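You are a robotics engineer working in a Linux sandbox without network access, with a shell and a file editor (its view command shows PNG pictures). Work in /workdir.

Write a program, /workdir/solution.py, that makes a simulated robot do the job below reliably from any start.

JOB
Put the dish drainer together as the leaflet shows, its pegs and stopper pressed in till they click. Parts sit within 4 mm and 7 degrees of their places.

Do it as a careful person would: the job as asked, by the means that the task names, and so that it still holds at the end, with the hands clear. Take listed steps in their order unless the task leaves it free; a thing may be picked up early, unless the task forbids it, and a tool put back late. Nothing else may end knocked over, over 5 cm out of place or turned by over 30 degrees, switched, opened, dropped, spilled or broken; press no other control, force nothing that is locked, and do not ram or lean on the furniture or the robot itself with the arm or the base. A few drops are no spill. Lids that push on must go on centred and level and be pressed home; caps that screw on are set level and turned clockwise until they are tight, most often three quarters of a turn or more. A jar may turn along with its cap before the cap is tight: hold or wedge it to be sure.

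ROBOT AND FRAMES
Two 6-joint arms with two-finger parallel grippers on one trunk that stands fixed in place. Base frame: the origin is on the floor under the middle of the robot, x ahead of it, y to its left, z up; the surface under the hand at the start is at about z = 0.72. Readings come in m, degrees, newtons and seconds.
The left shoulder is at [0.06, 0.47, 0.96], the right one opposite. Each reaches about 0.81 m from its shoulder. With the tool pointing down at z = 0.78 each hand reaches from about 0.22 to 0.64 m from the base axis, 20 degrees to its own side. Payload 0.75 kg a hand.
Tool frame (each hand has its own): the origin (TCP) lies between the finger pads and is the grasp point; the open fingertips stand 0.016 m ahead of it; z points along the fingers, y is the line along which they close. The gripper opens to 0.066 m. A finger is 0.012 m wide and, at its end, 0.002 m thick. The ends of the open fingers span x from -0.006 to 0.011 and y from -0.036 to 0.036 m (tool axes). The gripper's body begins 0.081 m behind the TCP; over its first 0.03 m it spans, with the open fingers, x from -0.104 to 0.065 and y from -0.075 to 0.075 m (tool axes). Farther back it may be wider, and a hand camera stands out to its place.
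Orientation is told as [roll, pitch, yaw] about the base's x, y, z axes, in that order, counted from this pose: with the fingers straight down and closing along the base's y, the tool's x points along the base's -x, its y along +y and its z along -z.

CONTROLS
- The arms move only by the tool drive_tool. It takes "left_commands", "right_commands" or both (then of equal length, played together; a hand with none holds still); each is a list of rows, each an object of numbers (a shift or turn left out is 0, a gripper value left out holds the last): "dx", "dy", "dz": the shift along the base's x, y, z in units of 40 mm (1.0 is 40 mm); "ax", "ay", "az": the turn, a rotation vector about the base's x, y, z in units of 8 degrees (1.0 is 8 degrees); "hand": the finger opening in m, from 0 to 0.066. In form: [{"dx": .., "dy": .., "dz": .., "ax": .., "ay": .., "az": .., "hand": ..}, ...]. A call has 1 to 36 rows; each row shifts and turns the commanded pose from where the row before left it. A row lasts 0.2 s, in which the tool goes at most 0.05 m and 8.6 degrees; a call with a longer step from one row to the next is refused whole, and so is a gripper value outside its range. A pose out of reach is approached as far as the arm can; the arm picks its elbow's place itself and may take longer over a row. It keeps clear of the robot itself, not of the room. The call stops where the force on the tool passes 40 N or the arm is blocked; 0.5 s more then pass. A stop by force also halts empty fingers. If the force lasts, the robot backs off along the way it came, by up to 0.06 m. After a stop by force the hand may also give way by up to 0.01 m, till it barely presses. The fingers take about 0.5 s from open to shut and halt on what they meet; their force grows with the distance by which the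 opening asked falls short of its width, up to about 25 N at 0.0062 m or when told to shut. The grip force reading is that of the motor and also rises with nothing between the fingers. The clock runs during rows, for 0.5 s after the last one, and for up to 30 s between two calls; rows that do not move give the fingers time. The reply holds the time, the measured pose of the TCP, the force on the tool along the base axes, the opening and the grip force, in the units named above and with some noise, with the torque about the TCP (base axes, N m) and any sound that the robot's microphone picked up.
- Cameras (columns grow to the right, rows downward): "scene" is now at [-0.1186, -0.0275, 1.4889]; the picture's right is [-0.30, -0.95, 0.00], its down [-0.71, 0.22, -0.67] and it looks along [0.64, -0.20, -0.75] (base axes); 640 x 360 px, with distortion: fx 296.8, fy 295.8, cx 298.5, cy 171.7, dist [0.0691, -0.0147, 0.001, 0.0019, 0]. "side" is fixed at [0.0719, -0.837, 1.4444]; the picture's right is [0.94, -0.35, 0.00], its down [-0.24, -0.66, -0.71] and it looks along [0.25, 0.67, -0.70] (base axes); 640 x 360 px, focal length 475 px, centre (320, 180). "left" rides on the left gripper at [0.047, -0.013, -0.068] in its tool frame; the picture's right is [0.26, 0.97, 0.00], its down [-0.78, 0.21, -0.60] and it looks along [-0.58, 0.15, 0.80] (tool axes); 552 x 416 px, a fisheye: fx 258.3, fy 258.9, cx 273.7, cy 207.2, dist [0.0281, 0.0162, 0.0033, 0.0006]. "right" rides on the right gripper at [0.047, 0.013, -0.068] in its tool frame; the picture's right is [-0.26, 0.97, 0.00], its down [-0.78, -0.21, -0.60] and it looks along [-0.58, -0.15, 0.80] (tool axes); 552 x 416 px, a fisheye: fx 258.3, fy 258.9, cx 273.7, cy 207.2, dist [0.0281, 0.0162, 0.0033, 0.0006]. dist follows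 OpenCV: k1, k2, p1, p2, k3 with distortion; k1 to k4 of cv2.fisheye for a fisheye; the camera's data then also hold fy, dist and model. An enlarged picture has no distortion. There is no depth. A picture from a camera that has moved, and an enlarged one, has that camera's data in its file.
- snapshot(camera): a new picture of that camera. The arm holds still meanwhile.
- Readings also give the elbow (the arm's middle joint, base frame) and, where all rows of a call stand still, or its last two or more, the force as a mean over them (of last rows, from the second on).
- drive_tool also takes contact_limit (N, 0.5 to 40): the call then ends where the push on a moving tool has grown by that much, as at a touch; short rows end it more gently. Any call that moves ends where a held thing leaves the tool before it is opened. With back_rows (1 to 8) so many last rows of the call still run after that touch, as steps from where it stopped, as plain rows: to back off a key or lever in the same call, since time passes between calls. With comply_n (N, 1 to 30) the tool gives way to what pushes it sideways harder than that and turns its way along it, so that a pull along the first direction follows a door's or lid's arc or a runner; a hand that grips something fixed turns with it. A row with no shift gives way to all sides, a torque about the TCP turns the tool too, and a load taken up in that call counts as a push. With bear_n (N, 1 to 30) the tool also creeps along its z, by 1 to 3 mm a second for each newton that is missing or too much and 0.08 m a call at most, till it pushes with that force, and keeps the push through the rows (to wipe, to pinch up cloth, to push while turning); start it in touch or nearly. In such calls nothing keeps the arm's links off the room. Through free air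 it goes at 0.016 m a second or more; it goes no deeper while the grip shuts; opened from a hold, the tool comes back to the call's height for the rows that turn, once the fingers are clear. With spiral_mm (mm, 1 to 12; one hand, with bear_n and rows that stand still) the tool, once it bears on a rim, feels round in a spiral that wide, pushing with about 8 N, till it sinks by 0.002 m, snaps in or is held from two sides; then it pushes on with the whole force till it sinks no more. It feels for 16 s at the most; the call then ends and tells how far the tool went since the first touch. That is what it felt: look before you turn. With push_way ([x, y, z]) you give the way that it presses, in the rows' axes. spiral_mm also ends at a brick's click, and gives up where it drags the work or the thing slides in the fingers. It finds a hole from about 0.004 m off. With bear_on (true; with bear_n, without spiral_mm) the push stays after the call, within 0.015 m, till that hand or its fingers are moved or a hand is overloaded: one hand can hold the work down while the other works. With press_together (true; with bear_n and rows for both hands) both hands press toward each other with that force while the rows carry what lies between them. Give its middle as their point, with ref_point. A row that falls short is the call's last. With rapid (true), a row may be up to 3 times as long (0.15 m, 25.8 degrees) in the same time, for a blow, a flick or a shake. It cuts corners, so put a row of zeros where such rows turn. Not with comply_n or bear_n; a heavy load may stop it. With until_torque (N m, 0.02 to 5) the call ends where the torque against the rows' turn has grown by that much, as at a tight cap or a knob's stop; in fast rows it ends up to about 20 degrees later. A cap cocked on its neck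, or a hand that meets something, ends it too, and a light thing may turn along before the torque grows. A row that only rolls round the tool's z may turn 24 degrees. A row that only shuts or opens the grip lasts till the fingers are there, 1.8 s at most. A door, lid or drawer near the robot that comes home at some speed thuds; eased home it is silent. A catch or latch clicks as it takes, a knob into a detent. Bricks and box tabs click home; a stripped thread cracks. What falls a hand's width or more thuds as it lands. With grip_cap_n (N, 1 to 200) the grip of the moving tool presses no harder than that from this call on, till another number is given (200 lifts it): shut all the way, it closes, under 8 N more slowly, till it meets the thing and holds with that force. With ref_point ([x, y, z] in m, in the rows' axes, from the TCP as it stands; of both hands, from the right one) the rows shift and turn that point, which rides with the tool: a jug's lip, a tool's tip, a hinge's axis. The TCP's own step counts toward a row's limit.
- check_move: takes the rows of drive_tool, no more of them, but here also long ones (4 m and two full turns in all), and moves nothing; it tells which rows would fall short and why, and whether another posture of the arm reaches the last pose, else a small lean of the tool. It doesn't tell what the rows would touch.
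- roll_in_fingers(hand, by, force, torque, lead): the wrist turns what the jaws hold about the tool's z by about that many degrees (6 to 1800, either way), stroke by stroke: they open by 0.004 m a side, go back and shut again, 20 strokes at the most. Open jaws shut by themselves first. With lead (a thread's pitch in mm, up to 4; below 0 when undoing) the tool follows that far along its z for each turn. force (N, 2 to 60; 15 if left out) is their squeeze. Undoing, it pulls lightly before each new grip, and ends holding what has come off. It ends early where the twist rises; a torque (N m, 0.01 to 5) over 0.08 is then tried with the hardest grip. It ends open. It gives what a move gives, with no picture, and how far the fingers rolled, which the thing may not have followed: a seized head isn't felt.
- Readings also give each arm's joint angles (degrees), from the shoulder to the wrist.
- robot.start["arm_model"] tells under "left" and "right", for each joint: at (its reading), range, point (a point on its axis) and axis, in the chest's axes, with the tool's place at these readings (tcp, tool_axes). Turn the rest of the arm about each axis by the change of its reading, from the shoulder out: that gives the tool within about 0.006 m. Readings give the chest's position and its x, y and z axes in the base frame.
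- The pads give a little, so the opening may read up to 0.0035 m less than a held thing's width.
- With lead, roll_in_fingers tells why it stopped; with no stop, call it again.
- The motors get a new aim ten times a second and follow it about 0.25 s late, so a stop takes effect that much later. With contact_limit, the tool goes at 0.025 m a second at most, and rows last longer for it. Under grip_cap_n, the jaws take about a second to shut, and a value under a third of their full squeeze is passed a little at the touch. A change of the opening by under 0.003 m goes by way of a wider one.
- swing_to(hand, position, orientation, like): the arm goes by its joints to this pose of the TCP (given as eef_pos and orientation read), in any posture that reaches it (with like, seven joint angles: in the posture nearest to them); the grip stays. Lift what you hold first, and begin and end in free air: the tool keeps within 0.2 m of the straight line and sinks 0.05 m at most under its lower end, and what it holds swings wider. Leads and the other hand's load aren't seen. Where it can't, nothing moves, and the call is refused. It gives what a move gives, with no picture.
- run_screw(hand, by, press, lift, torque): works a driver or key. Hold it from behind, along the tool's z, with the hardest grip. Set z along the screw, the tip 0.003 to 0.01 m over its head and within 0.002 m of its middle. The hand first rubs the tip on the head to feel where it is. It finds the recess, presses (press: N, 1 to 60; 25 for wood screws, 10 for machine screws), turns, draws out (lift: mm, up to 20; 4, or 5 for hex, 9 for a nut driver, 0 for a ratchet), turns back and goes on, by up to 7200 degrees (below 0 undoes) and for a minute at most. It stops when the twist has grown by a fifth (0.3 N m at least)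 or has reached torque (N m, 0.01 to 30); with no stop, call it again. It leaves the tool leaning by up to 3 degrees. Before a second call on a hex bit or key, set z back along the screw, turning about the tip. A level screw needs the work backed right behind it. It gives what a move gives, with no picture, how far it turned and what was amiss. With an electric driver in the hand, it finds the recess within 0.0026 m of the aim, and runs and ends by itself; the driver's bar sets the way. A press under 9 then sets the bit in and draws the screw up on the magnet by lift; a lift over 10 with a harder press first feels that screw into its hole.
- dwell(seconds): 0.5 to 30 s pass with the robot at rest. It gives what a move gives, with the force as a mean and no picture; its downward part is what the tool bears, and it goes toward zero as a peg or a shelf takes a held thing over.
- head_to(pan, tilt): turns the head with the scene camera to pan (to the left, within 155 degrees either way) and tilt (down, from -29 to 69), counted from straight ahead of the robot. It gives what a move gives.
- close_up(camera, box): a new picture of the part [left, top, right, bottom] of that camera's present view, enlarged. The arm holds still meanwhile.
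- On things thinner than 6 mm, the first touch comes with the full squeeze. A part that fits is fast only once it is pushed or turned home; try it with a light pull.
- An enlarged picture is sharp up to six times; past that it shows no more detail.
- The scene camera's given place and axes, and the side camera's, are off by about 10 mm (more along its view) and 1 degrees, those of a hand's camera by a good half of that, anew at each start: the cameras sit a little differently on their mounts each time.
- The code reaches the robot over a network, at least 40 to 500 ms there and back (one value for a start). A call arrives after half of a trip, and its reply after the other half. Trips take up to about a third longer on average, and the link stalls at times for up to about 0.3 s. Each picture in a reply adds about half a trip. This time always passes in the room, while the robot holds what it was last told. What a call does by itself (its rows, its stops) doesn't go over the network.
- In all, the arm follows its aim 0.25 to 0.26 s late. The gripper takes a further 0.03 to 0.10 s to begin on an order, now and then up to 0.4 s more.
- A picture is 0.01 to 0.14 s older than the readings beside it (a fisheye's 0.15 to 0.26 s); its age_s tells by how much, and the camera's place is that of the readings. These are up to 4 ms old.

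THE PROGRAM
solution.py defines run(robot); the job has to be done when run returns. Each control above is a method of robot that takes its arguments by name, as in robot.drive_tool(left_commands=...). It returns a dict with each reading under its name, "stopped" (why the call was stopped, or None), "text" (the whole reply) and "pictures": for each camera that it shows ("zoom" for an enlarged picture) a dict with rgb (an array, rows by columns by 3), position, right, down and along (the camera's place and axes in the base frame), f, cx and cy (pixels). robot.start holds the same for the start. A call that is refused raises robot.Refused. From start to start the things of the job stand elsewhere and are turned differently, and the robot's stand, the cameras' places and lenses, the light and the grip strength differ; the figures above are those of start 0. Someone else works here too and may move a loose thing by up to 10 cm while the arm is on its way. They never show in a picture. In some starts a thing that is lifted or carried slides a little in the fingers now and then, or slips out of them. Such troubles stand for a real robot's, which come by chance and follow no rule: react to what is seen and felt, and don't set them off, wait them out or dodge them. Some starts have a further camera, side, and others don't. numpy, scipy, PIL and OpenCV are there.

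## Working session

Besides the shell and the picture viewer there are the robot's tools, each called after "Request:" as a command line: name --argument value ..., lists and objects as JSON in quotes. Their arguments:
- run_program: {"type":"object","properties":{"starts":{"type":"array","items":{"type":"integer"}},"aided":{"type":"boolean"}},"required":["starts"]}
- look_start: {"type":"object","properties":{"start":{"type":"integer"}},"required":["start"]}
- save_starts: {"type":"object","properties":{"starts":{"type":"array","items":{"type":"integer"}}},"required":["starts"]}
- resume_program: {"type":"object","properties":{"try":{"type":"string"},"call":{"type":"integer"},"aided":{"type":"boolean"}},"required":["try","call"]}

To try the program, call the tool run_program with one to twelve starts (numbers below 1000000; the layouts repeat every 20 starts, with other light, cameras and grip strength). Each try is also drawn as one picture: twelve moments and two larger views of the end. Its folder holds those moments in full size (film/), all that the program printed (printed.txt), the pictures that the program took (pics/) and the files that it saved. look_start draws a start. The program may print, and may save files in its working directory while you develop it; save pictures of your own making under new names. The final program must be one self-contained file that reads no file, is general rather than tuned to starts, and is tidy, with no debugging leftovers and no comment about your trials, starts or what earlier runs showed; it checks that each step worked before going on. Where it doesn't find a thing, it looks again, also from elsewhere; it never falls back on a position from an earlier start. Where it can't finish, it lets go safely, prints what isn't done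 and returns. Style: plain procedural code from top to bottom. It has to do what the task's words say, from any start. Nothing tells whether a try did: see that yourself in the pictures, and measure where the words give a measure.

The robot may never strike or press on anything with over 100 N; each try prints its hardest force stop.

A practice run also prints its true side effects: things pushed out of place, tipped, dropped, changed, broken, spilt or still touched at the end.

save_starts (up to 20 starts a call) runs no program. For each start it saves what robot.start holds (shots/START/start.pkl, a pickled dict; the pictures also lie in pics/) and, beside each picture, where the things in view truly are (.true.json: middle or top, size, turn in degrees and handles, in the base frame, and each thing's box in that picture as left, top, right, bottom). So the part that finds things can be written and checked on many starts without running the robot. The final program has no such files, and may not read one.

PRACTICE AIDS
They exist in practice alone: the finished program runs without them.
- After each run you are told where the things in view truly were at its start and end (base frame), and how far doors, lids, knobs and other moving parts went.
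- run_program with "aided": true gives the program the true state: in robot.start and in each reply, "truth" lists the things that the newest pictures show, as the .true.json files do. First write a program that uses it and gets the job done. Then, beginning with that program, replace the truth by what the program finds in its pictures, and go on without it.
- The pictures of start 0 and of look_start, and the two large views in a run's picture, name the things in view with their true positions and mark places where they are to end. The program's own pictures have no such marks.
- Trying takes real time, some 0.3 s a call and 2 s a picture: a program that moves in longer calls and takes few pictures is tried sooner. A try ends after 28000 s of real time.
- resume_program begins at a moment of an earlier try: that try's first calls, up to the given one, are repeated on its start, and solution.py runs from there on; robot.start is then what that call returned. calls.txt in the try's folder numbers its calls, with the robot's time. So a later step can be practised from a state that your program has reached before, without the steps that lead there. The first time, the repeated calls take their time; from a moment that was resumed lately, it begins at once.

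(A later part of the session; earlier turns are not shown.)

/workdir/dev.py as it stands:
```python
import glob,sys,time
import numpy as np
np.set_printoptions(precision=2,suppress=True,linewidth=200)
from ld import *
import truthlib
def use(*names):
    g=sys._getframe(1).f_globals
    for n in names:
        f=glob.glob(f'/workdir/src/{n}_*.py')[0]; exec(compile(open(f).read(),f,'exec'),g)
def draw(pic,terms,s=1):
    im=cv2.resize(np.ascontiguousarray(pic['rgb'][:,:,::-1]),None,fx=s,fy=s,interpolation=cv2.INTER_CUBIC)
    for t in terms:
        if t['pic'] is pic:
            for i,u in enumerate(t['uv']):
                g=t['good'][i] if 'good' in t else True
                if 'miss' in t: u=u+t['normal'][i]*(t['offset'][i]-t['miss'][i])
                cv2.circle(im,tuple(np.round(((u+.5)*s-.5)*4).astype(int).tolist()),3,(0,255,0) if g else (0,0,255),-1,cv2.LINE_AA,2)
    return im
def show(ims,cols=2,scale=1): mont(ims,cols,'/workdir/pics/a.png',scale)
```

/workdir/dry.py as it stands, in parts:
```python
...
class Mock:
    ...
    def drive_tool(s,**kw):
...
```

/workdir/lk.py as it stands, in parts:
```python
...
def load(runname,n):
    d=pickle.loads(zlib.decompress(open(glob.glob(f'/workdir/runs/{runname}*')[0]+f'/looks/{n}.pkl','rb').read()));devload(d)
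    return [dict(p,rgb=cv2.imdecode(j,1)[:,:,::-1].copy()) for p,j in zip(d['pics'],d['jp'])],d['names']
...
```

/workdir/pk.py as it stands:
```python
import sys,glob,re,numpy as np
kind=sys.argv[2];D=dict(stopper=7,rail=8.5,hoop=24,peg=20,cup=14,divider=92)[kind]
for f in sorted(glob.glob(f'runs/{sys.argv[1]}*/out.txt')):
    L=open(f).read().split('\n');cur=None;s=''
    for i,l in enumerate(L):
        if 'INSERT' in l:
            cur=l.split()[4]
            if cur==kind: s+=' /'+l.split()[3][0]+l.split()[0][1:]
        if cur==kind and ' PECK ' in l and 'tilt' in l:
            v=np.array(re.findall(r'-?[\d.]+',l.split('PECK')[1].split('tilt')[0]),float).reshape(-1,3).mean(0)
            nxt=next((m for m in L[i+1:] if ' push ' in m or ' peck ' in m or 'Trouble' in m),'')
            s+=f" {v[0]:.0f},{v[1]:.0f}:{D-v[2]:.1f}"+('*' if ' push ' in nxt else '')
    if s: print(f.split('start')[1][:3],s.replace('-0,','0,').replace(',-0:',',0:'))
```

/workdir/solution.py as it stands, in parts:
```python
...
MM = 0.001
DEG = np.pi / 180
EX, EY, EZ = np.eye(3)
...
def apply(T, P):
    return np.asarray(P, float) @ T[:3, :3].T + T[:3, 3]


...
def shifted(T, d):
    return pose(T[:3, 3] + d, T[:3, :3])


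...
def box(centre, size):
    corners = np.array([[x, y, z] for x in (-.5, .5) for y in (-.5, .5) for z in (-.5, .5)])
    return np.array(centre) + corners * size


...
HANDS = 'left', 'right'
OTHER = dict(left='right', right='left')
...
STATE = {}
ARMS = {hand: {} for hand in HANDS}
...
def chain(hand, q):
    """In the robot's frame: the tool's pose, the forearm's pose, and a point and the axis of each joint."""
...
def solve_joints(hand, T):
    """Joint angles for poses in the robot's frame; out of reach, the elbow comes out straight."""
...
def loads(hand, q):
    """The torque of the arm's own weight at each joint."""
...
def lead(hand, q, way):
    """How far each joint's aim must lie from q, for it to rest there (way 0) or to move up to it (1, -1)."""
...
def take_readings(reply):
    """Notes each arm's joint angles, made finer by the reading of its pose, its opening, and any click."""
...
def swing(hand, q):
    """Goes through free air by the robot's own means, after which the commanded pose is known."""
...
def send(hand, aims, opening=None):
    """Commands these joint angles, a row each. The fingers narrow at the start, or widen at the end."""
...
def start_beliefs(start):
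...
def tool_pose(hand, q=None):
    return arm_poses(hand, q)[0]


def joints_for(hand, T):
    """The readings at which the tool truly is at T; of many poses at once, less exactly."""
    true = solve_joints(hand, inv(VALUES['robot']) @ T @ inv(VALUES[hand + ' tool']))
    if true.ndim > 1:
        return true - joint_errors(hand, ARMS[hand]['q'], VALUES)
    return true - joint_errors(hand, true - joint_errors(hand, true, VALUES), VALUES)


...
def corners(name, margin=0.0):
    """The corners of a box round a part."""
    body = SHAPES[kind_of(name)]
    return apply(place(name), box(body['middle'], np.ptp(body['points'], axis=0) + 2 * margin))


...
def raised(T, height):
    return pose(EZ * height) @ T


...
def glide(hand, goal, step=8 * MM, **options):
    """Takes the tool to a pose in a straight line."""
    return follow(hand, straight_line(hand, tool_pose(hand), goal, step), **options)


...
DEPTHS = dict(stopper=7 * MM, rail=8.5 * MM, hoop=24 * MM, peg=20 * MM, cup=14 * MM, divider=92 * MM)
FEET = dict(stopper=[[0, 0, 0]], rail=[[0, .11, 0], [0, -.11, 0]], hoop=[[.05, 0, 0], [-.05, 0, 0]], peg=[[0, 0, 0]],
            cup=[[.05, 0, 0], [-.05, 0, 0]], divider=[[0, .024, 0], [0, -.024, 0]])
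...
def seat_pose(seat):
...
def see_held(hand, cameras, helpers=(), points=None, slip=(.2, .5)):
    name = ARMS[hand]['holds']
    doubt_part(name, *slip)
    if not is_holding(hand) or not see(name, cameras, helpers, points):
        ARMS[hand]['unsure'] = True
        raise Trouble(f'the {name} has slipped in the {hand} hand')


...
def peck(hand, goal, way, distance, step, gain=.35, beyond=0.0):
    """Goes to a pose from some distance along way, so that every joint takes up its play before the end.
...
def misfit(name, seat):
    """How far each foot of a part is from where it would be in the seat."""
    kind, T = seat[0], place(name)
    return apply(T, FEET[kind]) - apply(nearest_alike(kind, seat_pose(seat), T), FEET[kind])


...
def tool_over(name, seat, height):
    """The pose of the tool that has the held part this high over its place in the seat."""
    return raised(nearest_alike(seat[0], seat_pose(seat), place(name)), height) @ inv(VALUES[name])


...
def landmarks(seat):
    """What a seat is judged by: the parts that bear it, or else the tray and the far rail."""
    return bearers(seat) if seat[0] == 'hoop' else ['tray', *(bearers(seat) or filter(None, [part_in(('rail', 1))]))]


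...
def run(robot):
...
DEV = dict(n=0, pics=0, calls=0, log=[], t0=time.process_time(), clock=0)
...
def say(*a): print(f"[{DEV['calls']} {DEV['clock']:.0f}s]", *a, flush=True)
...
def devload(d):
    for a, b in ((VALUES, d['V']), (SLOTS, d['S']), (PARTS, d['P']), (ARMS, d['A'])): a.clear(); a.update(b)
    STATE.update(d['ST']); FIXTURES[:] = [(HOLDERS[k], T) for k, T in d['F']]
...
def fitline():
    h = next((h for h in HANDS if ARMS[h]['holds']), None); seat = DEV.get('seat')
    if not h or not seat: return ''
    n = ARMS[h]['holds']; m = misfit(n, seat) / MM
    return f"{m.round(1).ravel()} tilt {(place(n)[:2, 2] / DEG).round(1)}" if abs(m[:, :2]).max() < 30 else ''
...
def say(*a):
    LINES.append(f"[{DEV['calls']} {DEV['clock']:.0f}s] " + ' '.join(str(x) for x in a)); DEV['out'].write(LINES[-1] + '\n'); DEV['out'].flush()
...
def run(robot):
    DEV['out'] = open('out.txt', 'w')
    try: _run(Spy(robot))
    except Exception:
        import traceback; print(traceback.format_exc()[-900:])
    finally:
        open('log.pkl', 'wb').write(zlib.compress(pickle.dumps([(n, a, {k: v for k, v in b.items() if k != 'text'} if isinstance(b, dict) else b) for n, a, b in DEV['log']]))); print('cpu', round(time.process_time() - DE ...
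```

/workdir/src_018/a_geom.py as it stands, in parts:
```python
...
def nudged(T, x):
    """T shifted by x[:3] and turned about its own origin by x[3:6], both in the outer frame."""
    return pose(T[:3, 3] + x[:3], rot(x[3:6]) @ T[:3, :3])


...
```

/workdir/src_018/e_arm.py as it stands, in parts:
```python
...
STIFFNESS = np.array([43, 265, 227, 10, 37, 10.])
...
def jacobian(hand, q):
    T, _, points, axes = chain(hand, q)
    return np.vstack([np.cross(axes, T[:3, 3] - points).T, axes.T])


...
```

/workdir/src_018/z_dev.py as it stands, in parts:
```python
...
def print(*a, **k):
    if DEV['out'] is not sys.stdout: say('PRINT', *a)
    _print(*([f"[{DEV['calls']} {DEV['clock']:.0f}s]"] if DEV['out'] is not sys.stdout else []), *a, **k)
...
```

```bash
cd /workdir; mkdir -p exp; cat > exp/base.py <<'EOF'

def resume(run, n):
    d = pickle.loads(zlib.decompress(open(f'/workdir/runs/{run}/looks/{n}.pkl', 'rb').read())); devload(d)
    DEV['save'] = False
    STATE['robot'].start = pickle.load(open(f"/workdir/shots/{run.split('start')[1]}/start.pkl", 'rb'))
def setup(seat):
    global hand, name, depth, cams
    DEV['seat'] = seat
    hand = next(h for h in HANDS if ARMS[h]['holds']); name = ARMS[hand]['holds']; depth = DEPTHS[seat[0]]
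    cams = [hand, 'scene', OTHER[hand]]
def look(*slip):
    seat = DEV['seat']
    pts = np.vstack([corners(name, 8 * MM)] + [box(p, (.06, .06, .03)) for p in apply(raised(seat_pose(seat), depth + 4 * MM), FEET[seat[0]])])
    see_held(hand, cams, landmarks(seat), pts, *slip)
def lasttext(): return next(r for n, _, r in DEV['log'][::-1] if n == 'drive_tool')['text']
def _run(robot):
    STATE['robot'] = robot
    experiment(robot)
EOF
cat > exp/e1.py <<'EOF'
def experiment(robot):
    resume('018_start220', 59); seat = ('hoop', 0); setup(seat); look()
    arm = ARMS[hand]; say('learnt', arm['learnt'] / DEG)
    goal = tool_over(name, seat, depth + 8 * MM); qg = joints_for(hand, goal)
    for k in range(8):
        peck(hand, goal, EZ, 8 * MM, 2 * MM, 0); say('   q miss', (arm['q'] - qg) / DEG)
    for k in range(3):
        send(hand, [solve_joints(hand, arm['aim'])] * 3); say('   still', (arm['q'] - qg) / DEG)
    for off, n in (([2.5, 0, 0], 4), ([0, -2.5, 0], 4), ([-2, 2, 0], 8)):
        peck(hand, shifted(tool_over(name, seat, depth + 4 * MM), np.array(off) * MM), EZ, 8 * MM, 2 * MM, 0)
        r = take_readings(robot.drive_tool(**{hand + '_commands': [dict(dz=0)] * 10}, bear_n=n, spiral_mm=4, push_way=[0, 0, -1]))
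        say(r['text'][:700]); say('after spiral', fitline()); look((1, 4))
        arm.update(aim=chain(hand, arm['q'] + lead(hand, arm['q'], 0))[0], aim_known=False)
        glide(hand, raised(tool_pose(hand), (depth + 20 * MM) - misfit(name, seat)[:, 2].mean()), 3 * MM)
        swing(hand, arm['q']); look((1, 4))
EOF
cat src/*.py exp/base.py exp/e1.py > solution.py; sed -n 172,176p runs/018_start220/calls.txt
```

```text
172 389.0 s snapshot
173 389.4 s close_up
174 389.9 s close_up
175 394.0 s drive_tool
176 397.5 s drive_tool
```

Request:
resume_program --try "018_start220" --call 174 --aided true

```text
start 220: the program ran to its end; ended at 514 s after 36 calls; force stops 0; side effects: drainer hoop0 is still touched; picture: runs/020_start220/film.png
truly, at the start (base frame, m): bamboo rail middle [0.255, 0.155, 0.742], turned -96.0 degrees; bamboo rail middle [0.522, -0.369, 0.742], turned 3.0 degrees; plate hoop middle [0.352, 0.2, 0.779], turned -90.0 degrees; plate hoop middle [0.39, 0.2, 0.779], turned -90.0 degrees; plate hoop middle [0.428, 0.2, 0.779], turned -90.0 degrees; plate hoop middle [0.466, 0.2, 0.779], turned -90.0 degrees; plate hoop middle [0.504, 0.2, 0.779], turned -90.0 degrees; plate hoop middle [0.542, 0.2, 0.779], turned -90.0 degrees; cutlery cup middle [0.431, -0.511, 0.773], turned 48.0 degrees; cup divider middle [0.385, -0.325, 0.786], turned -90.0 degrees; glass peg middle [0.52, -0.425, 0.792], turned -90.0 degrees; glass peg middle [0.46, -0.425, 0.792], turned -90.0 degrees; glass peg middle [0.4, -0.425, 0.792], turned -90.0 degrees; drain stopper middle [0.32, -0.511, 0.734], turned -139.0 degrees; drainer base middle [0.435, -0.08, 0.742], turned -90.0 degrees; oak work board middle [0.395, -0.08, 0.735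], turned -90.0 degrees
truly, at the end (base frame, m): bamboo rail middle [0.357, -0.039, 0.747], turned -90.0 degrees; bamboo rail middle [0.458, -0.036, 0.751], turned -90.0 degrees; plate hoop middle [0.409, -0.12, 0.784], turned -178.0 degrees; plate hoop middle [0.39, 0.2, 0.779], turned -90.0 degrees; plate hoop middle [0.428, 0.2, 0.779], turned -90.0 degrees; plate hoop middle [0.466, 0.2, 0.779], turned -90.0 degrees; plate hoop middle [0.504, 0.2, 0.779], turned -90.0 degrees; plate hoop middle [0.542, 0.2, 0.779], turned -90.0 degrees; cutlery cup middle [0.431, -0.511, 0.773], turned 48.0 degrees; cup divider middle [0.385, -0.325, 0.786], turned -90.0 degrees; glass peg middle [0.52, -0.425, 0.792], turned -90.0 degrees; glass peg middle [0.46, -0.425, 0.792], turned -90.0 degrees; glass peg middle [0.4, -0.425, 0.792], turned -90.0 degrees; drain stopper middle [0.365, -0.195, 0.751], turned -109.0 degrees; drainer base middle [0.435, -0.079, 0.742], turned -90.0 degrees; oak work board middle [0.395, -0.08, 0.735], turned -90.0 degrees
[36 514s] Traceback (most recent call last):
  File "solution.py", line 2274, in run
    try: _run(Spy(robot))
         ~~~~^^^^^^^^^^^^
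  File "solution.py", line 2296, in _run
    experiment(robot)
    ~~~~~~~~~~^^^^^^^
  File "solution.py", line 2308, in experiment
    say(r['text'][:700]); say('after spiral', fitline()); look((1, 4))
                                                          ~~~~^^^^^^^^
  File "solution.py", line 2292, in look
    see_held(hand, cams, landmarks(seat), pts, *slip)
    ~~~~~~~~^^^^^^^^^^^^^^^^^^^^^^^^^^^^^^^^^^^^^^^^^
  File "solution.py", line 2226, in g
    out = f(*a, **k)
  File "solution.py", line 1747, in see_held
    raise Trouble(f'the {name} has slipped in the {hand} hand')
<run_path>.Trouble: the hoop 6 has slipped in the left hand

[36 514s] cpu 13
```

```bash
cd /workdir; cut -c1-760 runs/020_start220/out.txt | grep -v " L[0-9]" | head -48
```

```text
[3 0s] held [-1.4  3.7 24.7 -1.4  0.3 22.7] tilt [ 1.2 -1.8]
[3 0s] learnt [[-0.06 -0.44  0.5   0.11  0.04 -0.26]
 [ 0.02 -0.23 -0.12  0.19 -0.25 -0.15]]
[4 395s] peck [-0.7  0.7 31.7 -0.7  0.6 31.5] tilt [ 0.1 -0.2]
[4 395s]    q miss [-0.02  0.08 -0.19 -0.13  0.37  0.17]
[5 398s] peck [-0.9  1.3 31.8 -0.9  1.2 31.5] tilt [ 0.2 -0.4]
[5 398s]    q miss [-0.02  0.12 -0.35 -0.14  0.68  0.27]
[6 402s] peck [ 0.2  0.1 34.4  0.2  0.1 34.3] tilt [ 0.1 -0. ]
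[6 402s]    q miss [ 0.05 -0.07 -0.36 -0.22  0.48  0.27]
[7 405s] peck [ 0.3  0.1 33.4  0.3  0.2 33.6] tilt [-0.1  0. ]
[7 405s]    q miss [-0.03 -0.15  0.02  0.17  0.09 -0.13]
[8 409s] peck [ 0.6  1.2 31.4  0.6  1.6 31.6] tilt [-0.1 -0.3]
[8 409s]    q miss [-0.01  0.07 -0.12  0.37  0.34 -0.33]
[9 412s] peck [ 0.4 -0.1 34.1  0.4  0.2 34.1] tilt [-0.  -0.1]
[9 412s]    q miss [-0.01 -0.02 -0.39  0.08  0.47 -0.11]
[10 416s] peck [ 0.7 -0.9 32.9  0.7 -0.9 33.1] tilt [-0.1  0. ]
[10 416s]    q miss [-0.02  0.16 -0.44  0.08  0.2  -0.03]
[11 419s] peck [ 1.3 -1.3 34.9  1.3 -0.9 34.8] tilt [0.  0.2]
[11 419s]    q miss [ 0.08  0.11 -0.71 -0.13  0.44 -0.03]
[12 420s]    still [ 0.07  0.08 -0.81 -0.13  0.55 -0.02]
[13 422s]    still [ 0.07  0.09 -0.89 -0.13  0.57 -0.02]
[14 423s]    still [ 0.06  0.09 -0.95 -0.14  0.59 -0.04]
[15 427s] peck [ 3.1 -0.5 28.7  3.1 -0.4 28.8] tilt [-0.1 -0. ]
[16 446s] clock: 445.6
left_eef_pos: [0.402, -0.129, 0.8582]
left_orientation: [35.4, 18.5, -164.7]
left_contact_force: [-5.3, 9.0, 6.5]
left_mean force: [-0.21, 0.09, 6.4]
left_torque: [0.24, -0.01, 0.05]
left_gripper_width: 0.0035
left_finger_force: 21.0
left_joint angles: [62.4, 53.2, 0.0, 52.2, -12.6, 36.5, -100.7]
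left_elbow: [0.1894, 0.226, 1.0913]
right_eef_pos: [0.5231, -0.3168, 0.8908]
right_orientation: [-6.0, -19.7, 138.2]
right_contact_force: [1.0, 0.5, -0.3]
right_mean force: [0.42, 0.09, -0.17]
right_torque: [0.0, 0.01, -0.04]
right_gripper_width: 0.0657
right_finger_force: 0.0
right_joint angles: [10.6, 35.4, 0.0, 72.5, 19.5, 80.1, -131.4]
right_elbow: [0.2764, -0.4303, 1.1663]
left joi
[16 446s] after spiral [ 8.4 -4.8 21.1  8.4 -5.5 23.1] tilt [-1.1  1.7]
[19 446s] held [ 6.7 -7.5 22.8  6.7 -8.2 24. ] tilt [-0.8  4.1]
[24 454s] held [ 5.2 -7.6 23.5  5.2 -8.2 25.2] tilt [-1.1  6.6]
[25 459s] peck [ 0.8 -1.4 28.5  0.8 -1.2 28.9] tilt [-0.2 -0. ]
[26 478s] clock: 478.2
```

```bash
cd /workdir; grep -vE " L[0-9]|^(left|right|chest|head)" runs/020_start220/out.txt | tail -22 | cut -c1-400; cat > cm.py <<'EOF'
import sys,pickle,zlib,glob
exec(''.join(open(f).read() for f in sorted(glob.glob('src/[a-e]_*.py'))))
np.set_printoptions(precision=2, suppress=True, linewidth=220)
L=pickle.loads(zlib.decompress(open(f'runs/{sys.argv[1]}/log.pkl','rb').read()))
h=sys.argv[2]
import pickle
d=pickle.loads(zlib.decompress(open('runs/018_start220/looks/59.pkl','rb').read()))
aim=d['A'][h]['aim']
for n,kw,r in L:
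    if n!='drive_tool' or h+'_commands' not in kw: continue
    if 'bear_n' in kw: print(r['stopped'], [k for k in r if k not in('truth',)]); break
    for row in kw[h+'_commands']:
        aim=nudged(aim,np.r_[[row.get(k,0)*.04 for k in('dx','dy','dz')],[row.get(k,0)*8*DEG for k in('ax','ay','az')]])
    take_readings(r); q=ARMS[h]['q']; qa=solve_joints(h,aim)
    w=np.r_[r[h+'_contact_force'],r[h+'_torque']]
    tau=jacobian(h,q).T@w
    res=(-tau/STIFFNESS-(qa-q))
    print(len(kw[h+'_commands']),'qa-q',(qa-q)/DEG,'tau/K',-tau/STIFFNESS/DEG,'res',res/DEG,'cart',(jacobian(h,q)@res)*np.r_[[1000]*3,[1/DEG]*3], r.get(h+'_mean force'))
EOF
python cm.py 020_start220 left
```

```text
lef
[36 514s] after spiral [ 6.6 -6.3 -8.6  6.5 -6.5 -5.5] tilt [-1.8  3.6]
[36 514s] PRINT Traceback (most recent call last):
  File "solution.py", line 2274, in run
    try: _run(Spy(robot))
         ~~~~^^^^^^^^^^^^
  File "solution.py", line 2296, in _run
    experiment(robot)
    ~~~~~~~~~~^^^^^^^
  File "solution.py", line 2308, in experiment
    say(r['text'][:700]); say('after spiral', fitline()); look((1, 4))
                                                          ~~~~^^^^^^^^
  File "solution.py", line 2292, in look
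    see_held(hand, cams, landmarks(seat), pts, *slip)
    ~~~~~~~~^^^^^^^^^^^^^^^^^^^^^^^^^^^^^^^^^^^^^^^^^
  File "solution.py", line 2226, in g
    out = f(*a, **k)
  File "solution.py", line 1747, in see_held
    raise Trouble(f'the {name} has slipped in the {hand} hand')
<run_path>.Trouble: the hoop 6 has slipped in the left hand

[36 514s] PRINT cpu 13
13 qa-q [-0.   -2.21 -0.11  0.33 -0.57 -0.37] tau/K [-0.3  -0.57 -0.77  0.41 -2.58 -0.18] res [-0.3   1.64 -0.66  0.08 -2.02  0.19] cart [ -1.37  -7.22 -10.87  -0.81  -0.52  -0.88] None
13 qa-q [ 0.01 -2.25  0.06  0.34 -0.88 -0.47] tau/K [ 0.7  -0.07  0.14  0.47  0.78 -0.01] res [0.69 2.19 0.08 0.13 1.65 0.47] cart [  4.41  12.18 -29.91   3.74   1.37   0.63] None
13 qa-q [-0.07 -2.06  0.07  0.42 -0.67 -0.47] tau/K [-0.28 -0.54 -0.83  0.47 -2.86 -0.11] res [-0.21  1.53 -0.9   0.05 -2.19  0.36] cart [ 0.17 -8.24 -7.4  -1.23 -0.81 -0.96] None
13 qa-q [ 0.01 -1.98 -0.32  0.02 -0.28 -0.08] tau/K [ 0.23 -0.5  -0.83  1.38 -2.93  0.07] res [ 0.22  1.48 -0.51  1.36 -2.64  0.15] cart [ 6.95 -4.49 -8.11 -0.83 -1.87 -0.76] None
13 qa-q [-0.01 -2.2  -0.17 -0.17 -0.54  0.13] tau/K [-0.75 -0.61 -0.83  0.52 -2.71 -0.03] res [-0.74  1.59 -0.66  0.69 -2.17 -0.16] cart [-4.63 -9.81 -9.61 -0.86 -0.97 -1.24] None
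13 qa-q [-0.01 -2.11  0.09  0.12 -0.67 -0.09] tau/K [-0.19 -0.43 -0.78  1.37 -2.84  0.45] res [-0.18  1.68 -0.87  1.25 -2.17  0.54] cart [ 2.75 -6.6  -8.88 -0.45 -1.85 -1.34] None
13 qa-q [ 0.   -2.29  0.15  0.12 -0.4  -0.18] tau/K [ 0.37  0.12  0.51 -0.04  2.22  0.05] res [ 0.37  2.4   0.36 -0.16  2.62  0.23] cart [ -0.91  13.89 -36.64   4.82   2.35   0.77] None
13 qa-q [-0.1  -2.24  0.42  0.32 -0.64 -0.18] tau/K [-0.97 -0.48 -0.86  0.   -3.19 -0.27] res [-0.88  1.76 -1.28 -0.32 -2.55 -0.09] cart [ -6.75 -14.49  -6.9   -2.02  -0.5   -1.26] None
3 qa-q [-0.09 -2.21  0.52  0.33 -0.75 -0.18] tau/K [-0.14 -0.47 -0.82  0.53 -2.99 -0.3 ] res [-0.05  1.74 -1.34  0.21 -2.24 -0.12] cart [ 2.82 -8.51 -6.64 -1.59 -0.85 -0.46] [-5.49, 10.37, -1.94]
3 qa-q [-0.09 -2.22  0.59  0.33 -0.77 -0.18] tau/K [ 0.34 -0.43 -0.69  0.92 -2.39 -0.01] res [ 0.43  1.79 -1.29  0.6  -1.62  0.17] cart [ 7.98 -3.41 -8.59 -0.67 -1.03 -0.17] [-4.38, 8.75, -2.06]
3 qa-q [-0.07 -2.22  0.66  0.34 -0.79 -0.17] tau/K [-0.73 -0.39 -0.6  -0.06 -2.12 -0.17] res [-0.65  1.83 -1.26 -0.39 -1.33 -0.  ] cart [ -5.59  -9.74 -10.37  -0.86   0.06  -0.83] [-4.24, 7.95, -1.59]
13 qa-q [-0.   -2.25  0.06  0.07 -0.42 -0.12] tau/K [ 0.13 -0.36 -0.42  0.4  -1.15 -0.19] res [ 0.14  1.89 -0.48  0.32 -0.73 -0.07] cart [  2.09   0.17 -17.58   0.72   0.1   -0.04] None
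None ['stopped', 'clock', 'left_eef_pos', 'left_orientation', 'left_contact_force', 'left_mean force', 'left_torque', 'left_gripper_width', 'left_finger_force', 'left_joint angles', 'left_elbow', 'right_eef_pos', 'right_orientation', 'right_contact_force', 'right_mean force', 'right_torque', 'right_gripper_width', 'right_finger_force', 'right_joint angles', 'right_elbow', "left joints allow a turn about the tool's z of", 'the left tool went since the first touch', 'chest position', 'chest axes', 'head pan, tilt']
```

```bash
cd /workdir; cat > exp/e2.py <<'EOF'
def experiment(robot):
    start_beliefs(robot.start)
    swing(*('left', np.array([-52, 48, 58, -5, 66, -53]) * DEG)); swing('right', np.array([-10, 42, 67, -5, 57, 8]) * DEG)
    def go(rows, tag):
        r = take_readings(robot.drive_tool(left_commands=rows, right_commands=rows))
        say(tag, *[(np.array(r[h + '_eef_pos']) * 1000).round(1) for h in HANDS], *[ARMS[h]['q'] / DEG for h in HANDS])
    one = [dict(dz=.5, dx=-.1, dy=0), dict(dz=0), *[dict(dz=-.1, dx=.02)] * 5, dict(dz=0), dict(dz=0)]
    for k in range(14): go(one, 'A')
    for k in range(5):
        for j in range(4): robot.drive_tool(left_commands=[dict(dz=0)], right_commands=[dict(dz=0)])
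        go(one, 'B')
    for k in range(5): go(one * 4, 'C')
    odd = [dict(dz=.5, dx=-.102, ay=.02), dict(dz=0), *[dict(dz=-.1, dx=.0204, ay=-.004)] * 5, dict(dz=0), dict(dz=0)]
    for k in range(6): go(odd, 'D')
EOF
cat src/*.py exp/base.py exp/e2.py > solution.py
```

```text
(no output)
```

Request:
run_program --starts '[220]' --aided true

```text
start 220: the program ran to its end; ended at 130 s after 52 calls; force stops 0; side effects: none; picture: runs/021_start220/film.png
truly, at the start (base frame, m): bamboo rail middle [0.255, 0.155, 0.742], turned -96.0 degrees; bamboo rail middle [0.522, -0.369, 0.742], turned 3.0 degrees; plate hoop middle [0.352, 0.2, 0.779], turned -90.0 degrees; plate hoop middle [0.39, 0.2, 0.779], turned -90.0 degrees; plate hoop middle [0.428, 0.2, 0.779], turned -90.0 degrees; plate hoop middle [0.466, 0.2, 0.779], turned -90.0 degrees; plate hoop middle [0.504, 0.2, 0.779], turned -90.0 degrees; plate hoop middle [0.542, 0.2, 0.779], turned -90.0 degrees; cutlery cup middle [0.431, -0.511, 0.773], turned 48.0 degrees; cup divider middle [0.385, -0.325, 0.786], turned -90.0 degrees; glass peg middle [0.52, -0.425, 0.792], turned -90.0 degrees; glass peg middle [0.46, -0.425, 0.792], turned -90.0 degrees; glass peg middle [0.4, -0.425, 0.792], turned -90.0 degrees; drain stopper middle [0.32, -0.511, 0.734], turned -139.0 degrees; drainer base middle [0.435, -0.08, 0.742], turned -90.0 degrees; oak work board middle [0.395, -0.08, 0.735], turned -90.0 degrees
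truly, at the end (base frame, m): bamboo rail middle [0.255, 0.155, 0.742], turned -96.0 degrees; bamboo rail middle [0.522, -0.369, 0.742], turned 3.0 degrees; plate hoop middle [0.352, 0.2, 0.779], turned -90.0 degrees; plate hoop middle [0.39, 0.2, 0.779], turned -90.0 degrees; plate hoop middle [0.428, 0.2, 0.779], turned -90.0 degrees; plate hoop middle [0.466, 0.2, 0.779], turned -90.0 degrees; plate hoop middle [0.504, 0.2, 0.779], turned -90.0 degrees; plate hoop middle [0.542, 0.2, 0.779], turned -90.0 degrees; cutlery cup middle [0.431, -0.511, 0.773], turned 48.0 degrees; cup divider middle [0.385, -0.325, 0.786], turned -90.0 degrees; glass peg middle [0.52, -0.425, 0.792], turned -90.0 degrees; glass peg middle [0.46, -0.425, 0.792], turned -90.0 degrees; glass peg middle [0.4, -0.425, 0.792], turned -90.0 degrees; drain stopper middle [0.32, -0.511, 0.734], turned -139.0 degrees; oak work board middle [0.395, -0.08, 0.735], turned -90.0 degrees; drainer base middle [0.435, -0.08, 0.742], turned -90.0 degrees
[52 129s] cpu 0
```

```bash
cd /workdir; cat runs/021_start220/out.txt | sed 's/  */ /g' | cut -c1-200
```

```text
[3 6s] A [405.3 0.9 851.3] [ 626.8 -584.4 863.7] [-52.17 46.61 57.88 -4.69 66.07 -53.21] [-10. 40.6 67.47 -4.89 56.77 7.6 ]
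[4 9s] A [404.9 1.6 849.8] [ 626.5 -584.5 864.3] [-52.16 46.76 57.85 -4.69 66.26 -53.21] [-10. 40.67 67.2 -4.9 57.21 7.6 ]
[5 11s] A [405.4 0.7 850.1] [ 627.1 -584.5 862.5] [-52.17 46.77 57.8 -4.71 66.01 -53.21] [-9.99 41. 66.91 -4.9 57.3 7.6 ]
[6 14s] A [404.5 1.1 849. ] [ 627.2 -584.6 862.9] [-52.22 46.78 57.99 -4.72 66. -53.22] [-10. 41.01 66.81 -4.89 57.4 7.51]
[7 17s] A [404.1 1.3 848.3] [ 628. -584.9 863.3] [-52.24 46.8 58.08 -4.71 65.98 -53.22] [-10.02 41. 66.8 -4.9 57.19 7.52]
[8 19s] A [404.5 1. 849.8] [ 628.1 -585.1 863.1] [-52.2 46.81 57.77 -4.79 66.28 -53.29] [-10.04 40.98 66.9 -4.91 57.01 7.51]
[9 22s] A [405. 0.5 849.8] [ 627.6 -585.3 862.9] [-52.19 46.82 57.77 -4.79 66.06 -53.21] [-10.07 40.98 66.91 -4.88 57.11 7.42]
[10 24s] A [405. 0.7 848.9] [ 628.2 -585.5 862.7] [-52.18 46.85 57.88 -4.8 65.95 -53.22] [-10.08 40.98 67. -4.9 56.81 7.51]
[11 27s] A [404.2 2.1 846.4] [ 626.4 -585. 862. ] [-52.16 46.82 58.4 -4.78 65.69 -53.2 ] [-10.05 40.95 67.1 -4.91 57.21 7.61]
[12 30s] A [403.7 2.7 847.4] [ 627.4 -585.1 862.8] [-52.16 46.81 58.21 -4.78 66.19 -53.2 ] [-10.04 40.97 66.94 -4.91 57.17 7.51]
[13 32s] A [404.6 0.2 849. ] [ 627.7 -585.1 863. ] [-52.24 46.84 57.9 -4.8 65.88 -53.31] [-10.04 40.95 66.94 -4.91 57.08 7.51]
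[14 35s] A [404.5 0.8 848.4] [ 627.9 -585.4 863. ] [-52.21 46.8 58.09 -4.8 65.79 -53.31] [-10.06 40.96 66.95 -4.92 56.98 7.61]
[15 38s] A [405.1 2.4 848.1] [ 626.5 -584.8 863.2] [-52.07 46.82 58.08 -4.78 66.07 -53.11] [-10.03 40.83 67.09 -4.9 57.28 7.61]
[16 40s] A [405.8 1.2 849.2] [ 627.5 -585.1 863.6] [-52.09 46.83 57.87 -4.79 65.96 -53.12] [-10.04 40.85 67.01 -4.91 57.08 7.51]
[21 47s] B [405.4 0.9 847.9] [ 627.6 -585.7 863.3] [-52.13 46.91 57.97 -4.81 65.77 -53.21] [-10.11 40.9 67. -4.9 57. 7.4 ]
[26 54s] B [405.2 0.9 849.2] [ 626.8 -585.7 861.3] [-52.14 46.97 57.58 -4.81 66.29 -53.3 ] [-10.12 40.97 67.24 -4.91 56.85 7.5 ]
[31 60s] B [404.2 0.1 847.8] [ 625.7 -585.3 860.9] [-52.28 47.01 57.79 -4.78 65.98 -53.3 ] [-10.09 41.01 67.18 -4.91 57.27 7.5 ]
[36 67s] B [404.7 0.8 846.7] [ 627.1 -585.4 861.7] [-52.19 47.06 57.9 -4.8 65.87 -53.21] [-10.09 41.04 67.01 -4.89 57.09 7.5 ]
[41 74s] B [404.2 2. 845.9] [ 627.2 -585.5 861.7] [-52.16 47.08 57.99 -4.8 66.1 -53.22] [-10.09 41.1 66.89 -4.92 57.19 7.48]
[42 82s] C [405.2 0.4 848.5] [ 627.3 -585.8 862.4] [-52.18 47.05 57.58 -4.8 66.16 -53.31] [-10.12 41.03 66.89 -4.89 57.18 7.41]
[43 90s] C [403.8 0.8 848.3] [ 626.7 -585.7 863. ] [-52.26 46.99 57.71 -4.8 66.31 -53.31] [-10.12 40.82 67.17 -4.91 57.07 7.6 ]
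[44 98s] C [404.5 0.6 848.9] [ 629. -585.7 865.9] [-52.22 46.95 57.69 -4.8 66.21 -53.3 ] [-10.08 40.81 66.7 -4.91 57.09 7.6 ]
[45 106s] C [406.3 -0.7 851.6] [ 626.6 -585.7 863.1] [-52.16 46.94 57.2 -4.78 66.28 -53.3 ] [-10.12 40.79 67.22 -4.91 57.02 7.5 ]
[46 114s] C [404.8 0.5 848.8] [ 627.8 -585.8 864.7] [-52.21 46.92 57.76 -4.79 66.06 -53.31] [-10.11 40.76 67. -4.91 57. 7.6 ]
[47 116s] D [404.7 1. 848.2] [ 628.2 -585.8 864.4] [-52.09 46.91 57.91 -5.08 66. -53.01] [-10.11 40.79 67.03 -4.91 56.82 7.5 ]
[48 119s] D [404.8 -0.5 850.4] [ 627.1 -585.7 864.2] [-52.17 46.91 57.5 -5.08 66.19 -53.11] [-10.11 40.79 67. -4.89 57.2 7.41]
[49 122s] D [404.6 0.9 847.9] [ 628.1 -585.7 864.1] [-52.11 46.93 57.94 -5.09 65.93 -53.01] [-10.1 40.8 67.05 -4.91 56.85 7.5 ]
[50 124s] D [404. 1.5 847.9] [ 626. -585.9 863.5] [-52.11 46.92 57.92 -5.09 66.21 -53.1 ] [-10.12 40.8 67.09 -5. 57.39 7.5 ]
[51 127s] D [403.9 1.6 846. ] [ 625.8 -585.9 863.6] [-52.12 46.92 58.31 -5.09 65.71 -53.09] [-10.12 40.81 67.03 -5.01 57.52 7.7 ]
[52 129s] D [403.3 2.6 845.8] [ 627.7 -586. 865.1] [-52.1 46.93 58.29 -5.09 66.08 -53.01] [-10.1 40.81 66.8 -5. 57.3 7.8 ]
[52 129s] PRINT cpu 0
```

```bash
cd /workdir; for k in stopper rail peg cup divider; do echo "== $k"; python pk.py 018 $k | cut -c1-330; done; ls pics | head -40; cat lk.py
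```

```text
== stopper
220  /r43 -1,0:2.3*
221  /r43 -1,-1:1.0 0,0:1.8 -1,-1:1.0 0,2:0.8 0,1:0.8 0,1:2.0*
222  /r86 0,1:2.4 1,0:2.8*
223  /r56 1,0:2.9*
227  /r144 0,0:1.3 0,0:2.0*
228  /r47 -1,0:1.8 0,-1:1.0 0,1:1.2 0,0:2.3 1,0:3.1*
229  /r43 0,0:1.9 1,1:0.7 1,1:1.2 0,1:1.8 0,0:3.7*
230  /l58 1,0:4.0*
232  /r43 0,0:2.7*
234  /r43 2,0:0.2 1,0:0.8 -1,0:1.5 0,0:1.6 3,2:-1.6 0,0:1.3 /r86 1,1:1.1 0,0:3.6*
236  /r43 1,0:2.2 0,-1:3.2 0,1:2.2 0,1:1.7 1,0:0.7 0,1:1.9 /r94 0,0:6.0*
239  /r47 -2,-1:4.5*
== rail
220  /l82 0,0:4.6* /r118 2,1:-0.6 -1,0:5.5*
221  /l109 0,0:3.2 -1,0:4.8* /l154 0,0:4.3 1,0:2.7 0,0:2.5 1,0:1.8 0,0:-0.8 0,0:4.3*
222  /l135 -1,0:3.4* /l184 2,-1:-1.3 2,-1:-1.6 4,-2:-1.8 4,-3:-2.2 0,-1:3.2*
223  /l93 2,-1:-0.8 2,-1:-1.2 0,0:-0.2 4,-1:-1.9 -1,-1:-0.2 -1,0:2.4 /l140 -2,1:4.8* /l306 0,0:3.5*
227  /r185 0,-1:3.7 0,-1:2.7* /r232 /r262 2,0:-0.2 0,0:1.9 1,0:1.4 1,0:2.8*
228  /l108 2,0:3.0* /r148 2,1:-0.9 1,1:-1.8 1,0:-2.7 -1,0:2.2 1,0:-2.9 1,0:-4.2 /r203 0,0:-0.1 2,0:-3.2 1,1:-1.3 2,1:-3.9 1,0:-1.8 3,1:-6.2 /r256 2,1:-2.8 2,0:-1.4 0,1:-0.4 2,1:-2.4 0,1:2.5 0,4:-1.1 /r312 -1,0:4.3 0,3:-1.9 1,2:-2.8 2,1:-3.6 0,0:0.1 -1,1:2.0
229  /l103 1,0:2.2 1,0:3.7* /l147 0,0:-0.4 1,1:2.9 0,0:4.8 1,0:2.7 0,1:4.0*
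230  /l99 0,0:5.5* /l137 0,0:2.2 0,0:2.6*
232  /l83 0,0:1.2 0,0:2.2 2,-1:-0.8 0,0:4.3 0,0:3.6 -1,2:5.5* /l197 3,-1:-1.8 2,0:-1.8 1,-2:-1.9 2,-2:-1.8 3,-2:-1.9 4,-1:-5.9 /l246 -1,-1:1.1 -1,1:4.3*
234  /l129 3,0:0.2 0,0:2.9 1,0:1.5 0,1:5.5*
236  /l130 0,-1:2.4 0,-2:1.7 0,-1:1.8 0,0:4.1* /l197 0,0:2.3 -1,0:6.3*
239  /r81 1,2:-0.3 0,2:-0.1 1,2:-0.4 -1,2:0.2 -1,1:1.4 0,2:-0.1 /r128 0,-1:4.2 1,2:-0.8 1,2:-0.9 2,2:-0.3 0,2:-0.4 1,1:-1.1 /r179 0,3:0.2 1,1:-0.8 -1,3:-0.4 1,2:-0.9 2,3:-0.9 3,2:-0.9 /r233 2,3:-0.5 3,3:-3.9 1,2:-1.0 2,3:-0.8 0,1:-0.1 1,1:1.2 /l308 2,-1:-1.8 0,-1:-0.8 0,-1:4.8*
== peg
220  /r549 0,1:2.4* /r587 0,-1:1.0 1,1:1.9 0,1:3.2* /r640 0,0:1.7 1,0:-1.1 -1,-1:2.6*
221  /r492 0,1:2.4* /l550 0,-1:2.3* /l688 4,-1:-2.4 5,-1:-1.3 1,0:1.0 3,0:-0.1 1,-1:0.8 2,-2:-0.2 /l740 -1,1:4.0*
223  /l810 0,0:1.1 0,1:2.6 0,0:3.0* /l878 1,0:5.2* /r934 2,2:-2.2 2,1:-1.8 -1,2:1.1 2,1:-1.3 2,1:-0.8 2,1:-1.5 /r974 3,5:-2.5 4,3:-2.0 3,3:-1.6 4,3:-1.5 7,3:-3.1 6,4:-3.4 /r1031 7,3:-1.8 8,2:-1.9 8,2:-3.5 9,2:-3.2 11,2:-2.6 2,3:2.4*
229  /r465 1,1:1.8 0,1:4.6* /l527 0,0:3.8*
230  /l591 0,0:3.2* /l647 -4,6:0.5 -3,6:0.3 -4,5:0.0 -4,5:0.5 0,0:-3.2 /l702 0,7:-0.1 1,8:-0.4 -2,6:-1.0 -3,4:-0.5 -2,1:-0.4 0,1:2.9* /l843 1,4:-0.2 2,4:-0.5 3,1:-2.1 4,-3:-2.7 5,-4:-3.1 5,-1:-0.4 /l897 6,-4:-0.9 7,-5:-1.0 6,-2:-2.2 7,-6:-0.8 7,-5:-0.6 7,-7:-0.7 /l973 11,13:-26.2 10,24:-29.9 /l1028 /l1082 /l1136
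234  /r565 0,0:3.2* /l625 0,0:2.1 0,0:1.6 1,0:3.0* /r684 1,2:-2.1 3,0:-2.1 3,0:-2.6 2,1:-4.3 3,0:-2.5 0,1:3.2*
239  /r365 -2,0:8.0* /r430 2,2:-0.9 -1,-3:11.0* /l495 0,-1:2.5*
== cup
220  /r691 0,0:3.3*
221  /r1102 -2,0:1.8 -1,0:0.1 0,-1:-0.6 -1,0:7.6*
223  /r1132 2,1:-0.9 1,4:-0.5 0,3:-0.1 2,1:0.7 2,3:-0.2 1,4:-0.1 /r1173 2,1:-0.1 0,4:-1.6 2,1:-1.7 2,1:-1.0 1,4:-1.0 0,3:-0.7 /r1217 0,4:-0.5 1,2:-0.4 1,1:-0.4 0,5:-0.2 0,0:-0.5 2,1:-0.8 /r1266 2,2:-2.1 4,3:-2.7 2,2:-1.3 2,1:-1.3 2,1:-0.2 2,2:-3.1
234  /r754 1,2:-0.5 1,-1:-1.3 2,-1:-0.6 2,1:-1.1 1,0:-0.2 0,1:1.4 /r801 1,1:0.7 1,2:-0.5 2,-2:-0.3 4,0:0.1 4,0:-0.3 0,1:0.4 /r845 0,1:3.0*
== divider
220  /r727 -1,0:5.0*
221  /r1169 0,0:-1.5 0,0:2.8*
234  /r885 0,0:7.8*
a.png
b.png
cup.png
divider.png
hoop.png
m0.png
m1.png
peg.png
# python lk.py RUN n1 n2 ... : redo logged looks and draw them
from dev import *
import zlib
def run(r): pass
use(*[f[4] for f in sorted(glob.glob('src/[a-y]_*.py'))],'z')
DEV['save']=False
def load(runname,n):
    d=pickle.loads(zlib.decompress(open(glob.glob(f'/workdir/runs/{runname}*')[0]+f'/looks/{n}.pkl','rb').read()));devload(d)
    return [dict(p,rgb=cv2.imdecode(j,1)[:,:,::-1].copy()) for p,j in zip(d['pics'],d['jp'])],d['names']
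def redo(runname,n,W=640):
    pics,names=load(runname,n);DEV['n']=n-1;keep=[]
    global _match
    m0=_match
    def m(p,nm): r=m0(p,nm);keep.append(r);return r
    _match=m;absorb(pics,names);_match=m0
    ims=[]
    for p in pics:
        s=min(W/p['rgb'].shape[1],W*.75/p['rgb'].shape[0]) if p['rgb'].shape[1]<900 else 1
        im=draw(p,keep[0]['terms'],s);cv2.putText(im,f"{n} {p['camera']}",(3,14),0,.5,(0,255,255),1);ims.append(im)
    return ims
if __name__=='__main__':
    ims=[i for n in sys.argv[2:] for i in redo(sys.argv[1],int(n))]
    show(ims,min(3,len(ims)))
```

```bash
cd /workdir; cat > mv.py <<'EOF'
# python mv.py RUN : calls in which the board, tray or a part not in hand moved
import sys,pickle,zlib,glob,numpy as np
def moves(d,names=('board','base'),least=1.5):
    L=pickle.loads(zlib.decompress(open(d+'/log.pkl','rb').read())); last={}; c=0; out=[]
    for n,kw,r in L:
        if n in('look','follow'): continue
        c+=1
        for t in r.get('truth',[]) if n=='drive_tool' else []:
            if any(k in t['name'] for k in names):
                p=np.r_[np.array(t['centre'])*1000]; k=t['name']
                if k in last and abs(p-last[k]).max()>least:
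                    h=[x[0] for x in kw if 'commands' in x]
                    out.append(f"{c}{h[0]}:{k.split()[-1]}{(p-last[k]).round().astype(int).tolist()}".replace(' ','')); last[k]=p
                last.setdefault(k,p)
    return out
if __name__=='__main__':
    for d in sorted(glob.glob(f'runs/{sys.argv[1]}*')): print(d[-3:],' '.join(moves(d))[:700])
EOF
python mv.py 018
```

```text
220 
221 
222 
223 1253r:base[1,-2,0]
227 671l:base[-2,-1,0] 950l:base[5,-1,0] 950l:board[4,-1,0] 953l:base[2,-1,0] 953l:board[2,-1,0]
228 186r:base[-1,-2,0] 223r:base[3,0,0] 384r:base[-2,-1,0] 386r:base[-8,-4,0] 390r:board[-10,-3,0] 399r:base[-5,-3,0] 399r:board[-4,-3,0] 425r:base[-22,-56,0] 425r:board[-22,-54,0] 434r:base[-3,-1,0] 434r:board[-3,-1,0] 436r:base[-3,-2,0] 436r:board[-3,-1,0] 440r:base[-5,-2,0] 440r:board[-5,-2,0]
229 
230 775l:base[0,-2,0] 782l:base[0,-2,0]
232 135l:base[-2,0,0] 149l:base[-29,7,0] 271l:base[6,-1,0] 276l:base[3,-1,0] 281l:base[-1,2,0] 283l:base[2,-1,0] 307l:base[-5,3,0] 307l:board[-5,2,0]
234 172l:base[-30,6,0]
236 214l:base[-2,1,0]
239 
```

```bash
cd /workdir; s(){ awk -v a=$2 -v b=$3 '{n=substr($1,2)+0} n>=a&&n<=b' runs/018_start$1/out.txt | sed 's/ [0-9]*s\]//; s/  */ /g' | grep -v " L[0-9]* " | cut -c1-150; echo; }; s 228 372 428; s 227 944 953; s 232 266 308 | head -40
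```

```text
[372 ===== ('peg', 1)
[374 PICK right peg 3 cost 2.1 [ 0. 0. 112.] z [ 0.39 -0.66 -0.64] at [ 87.18 -345.85 -1.34] axis [-0.01 0. 1. ]
[380 peck [ 8.59 -1.77 1.14]
[382 peck [ 2.07 6.41 -4.22]
[384 peck [ 11.93 -10.81 -2.41]
[386 peck [ 8.75 -5.38 0.98]
[388 fingers right 0 -> 0.1
[388 PRINT Trouble: the right hand has missed the peg 3
[388 RECOVER
[389 fingers right 28 -> 27.9
[391 ===== ('peg', 1)
[393 PICK right peg 1 cost 2.2 [ 0. 0. 112.] z [ 0.74 -0.19 -0.65] at [ 24.18 -344.32 -0.11] axis [ 0. -0.01 1. ]
[399 peck [ 19.8 -17.13 -10.1 ]
[401 peck [ 19.78 -17.82 -8.76]
[403 peck [ 19.88 -17.45 -9.55]
[405 peck [ 19.66 -18.85 -9.65]
[407 fingers right 0 -> 2.5
[407 PRINT Trouble: the right hand has missed the peg 1
[407 RECOVER
[408 fingers right 28 -> 27.4
[410 ===== ('peg', 1)
[424 survey 2
[424 surveyed; missing []
[424 PICK right peg 1 cost 2.2 [ 0. 0. 112.] z [-0.3 0.7 -0.65] at [ 21.56 -343.5 4.97] axis [-0.13 -0.06 0.99]

[944 PICK left hoop 1 cost 1.1 [ 0. 0. 95.] z [ 0.47 0.18 -0.87] at [107.3 281.09 0.31] axis [ 0.03 -0. 1. ]
[950 peck [-2.18 5.27 7.19]
[951 PRINT Trouble: the hoop 1 is not where it was
[951 RECOVER
[952 fingers left 21 -> 19.5

[266 peck [ 0.4 -1.5 13. 1.5 -1.5 13.6] tilt [-0.1 0.1]
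[267 PECK [-0.7 0.6 4.5 -0.8 0.6 3.8] tilt [ 0.4 -0.2]
[270 held [0.3 0.6 4.3 0.5 0.6 4.3] tilt [0.2 0. ]
[271 push 1.0 [ 9.6 -1.4 4. 4.1 -1.5 1. ] tilt [-2.6 -0.8] [-2.6, 0.8, 2.7]
[272 push 1.0 [ 6.7 -2.8 7.8 5.8 -2.8 11.3] tilt [-0.7 0.9] [15.4, -6.6, -4.8]
[273 push 3.0 [ 9.7 -1.3 8.8 7.8 -1.3 3.8] tilt [-2.3 -1.4] [13.9, -7.5, -4.0]
[274 push 3.0 [ 9.6 -1.9 5.1 6.1 -2. 5.4] tilt [-1.9 0. ] [-9.3, 1.3, 1.8]
[275 push 5.0 [ 9.4 -0.7 6.5 5.8 -0.7 0.2] tilt [-2.4 -1.7] [12.0, -9.8, -4.0]
[276 push 5.0 [13.2 -1.8 2.2 8. -1.9 -0.1] tilt [-3.1 -0.6] [-10.9, 1.6, 2.5]
[280 held [0.1 0.7 2.7 0.5 0.7 2.8] tilt [-2.5 0. ]
[281 push 1.0 [-3.9 2.7 2.1 -4.8 2.8 -1.9] tilt [ 0.8 -1. ] [-13.4, 2.1, 6.4]
[282 push 3.0 [-0.3 2.4 1.6 -4.6 2.5 -4.3] tilt [-0.4 -1.5] [-27.6, 11.9, 15.3]
[286 held [ 0.4 -0.1 2. 0.7 -0.1 2.6] tilt [-0.7 0.2]
[287 fingers left 40 -> 39.6
[291 SEATED rail 1 [ 0.9 -0.3 0.3 1. -0.3 0.5] tilt [-1.6 0.1] tray [-20.6 6.1] -0.2
[291 ===== ('hoop', 0)
[292 PICK left hoop 5 cost 1.3 [ 0. 0. 95.] z [-0.31 -0.5 -0.81] at [-46.96 279.7 -0.02] axis [ 0.02 -0. 1. ]
[298 peck [-1. 5.03 1.49]
[300 peck [-2.55 4.32 -2.4 ]
[302 peck [-6.81 4.53 -5. ]
[304 peck [-0.71 0.46 -1.61]
[306 fingers left 0 -> 3.4
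[308 held 
[308 ===== ('hoop', 0)
[308 INSERT left hoop 5 z [ 0.51 -0.27 -0.82] q [-48. 55. 50. 14. 42. -64.]
```

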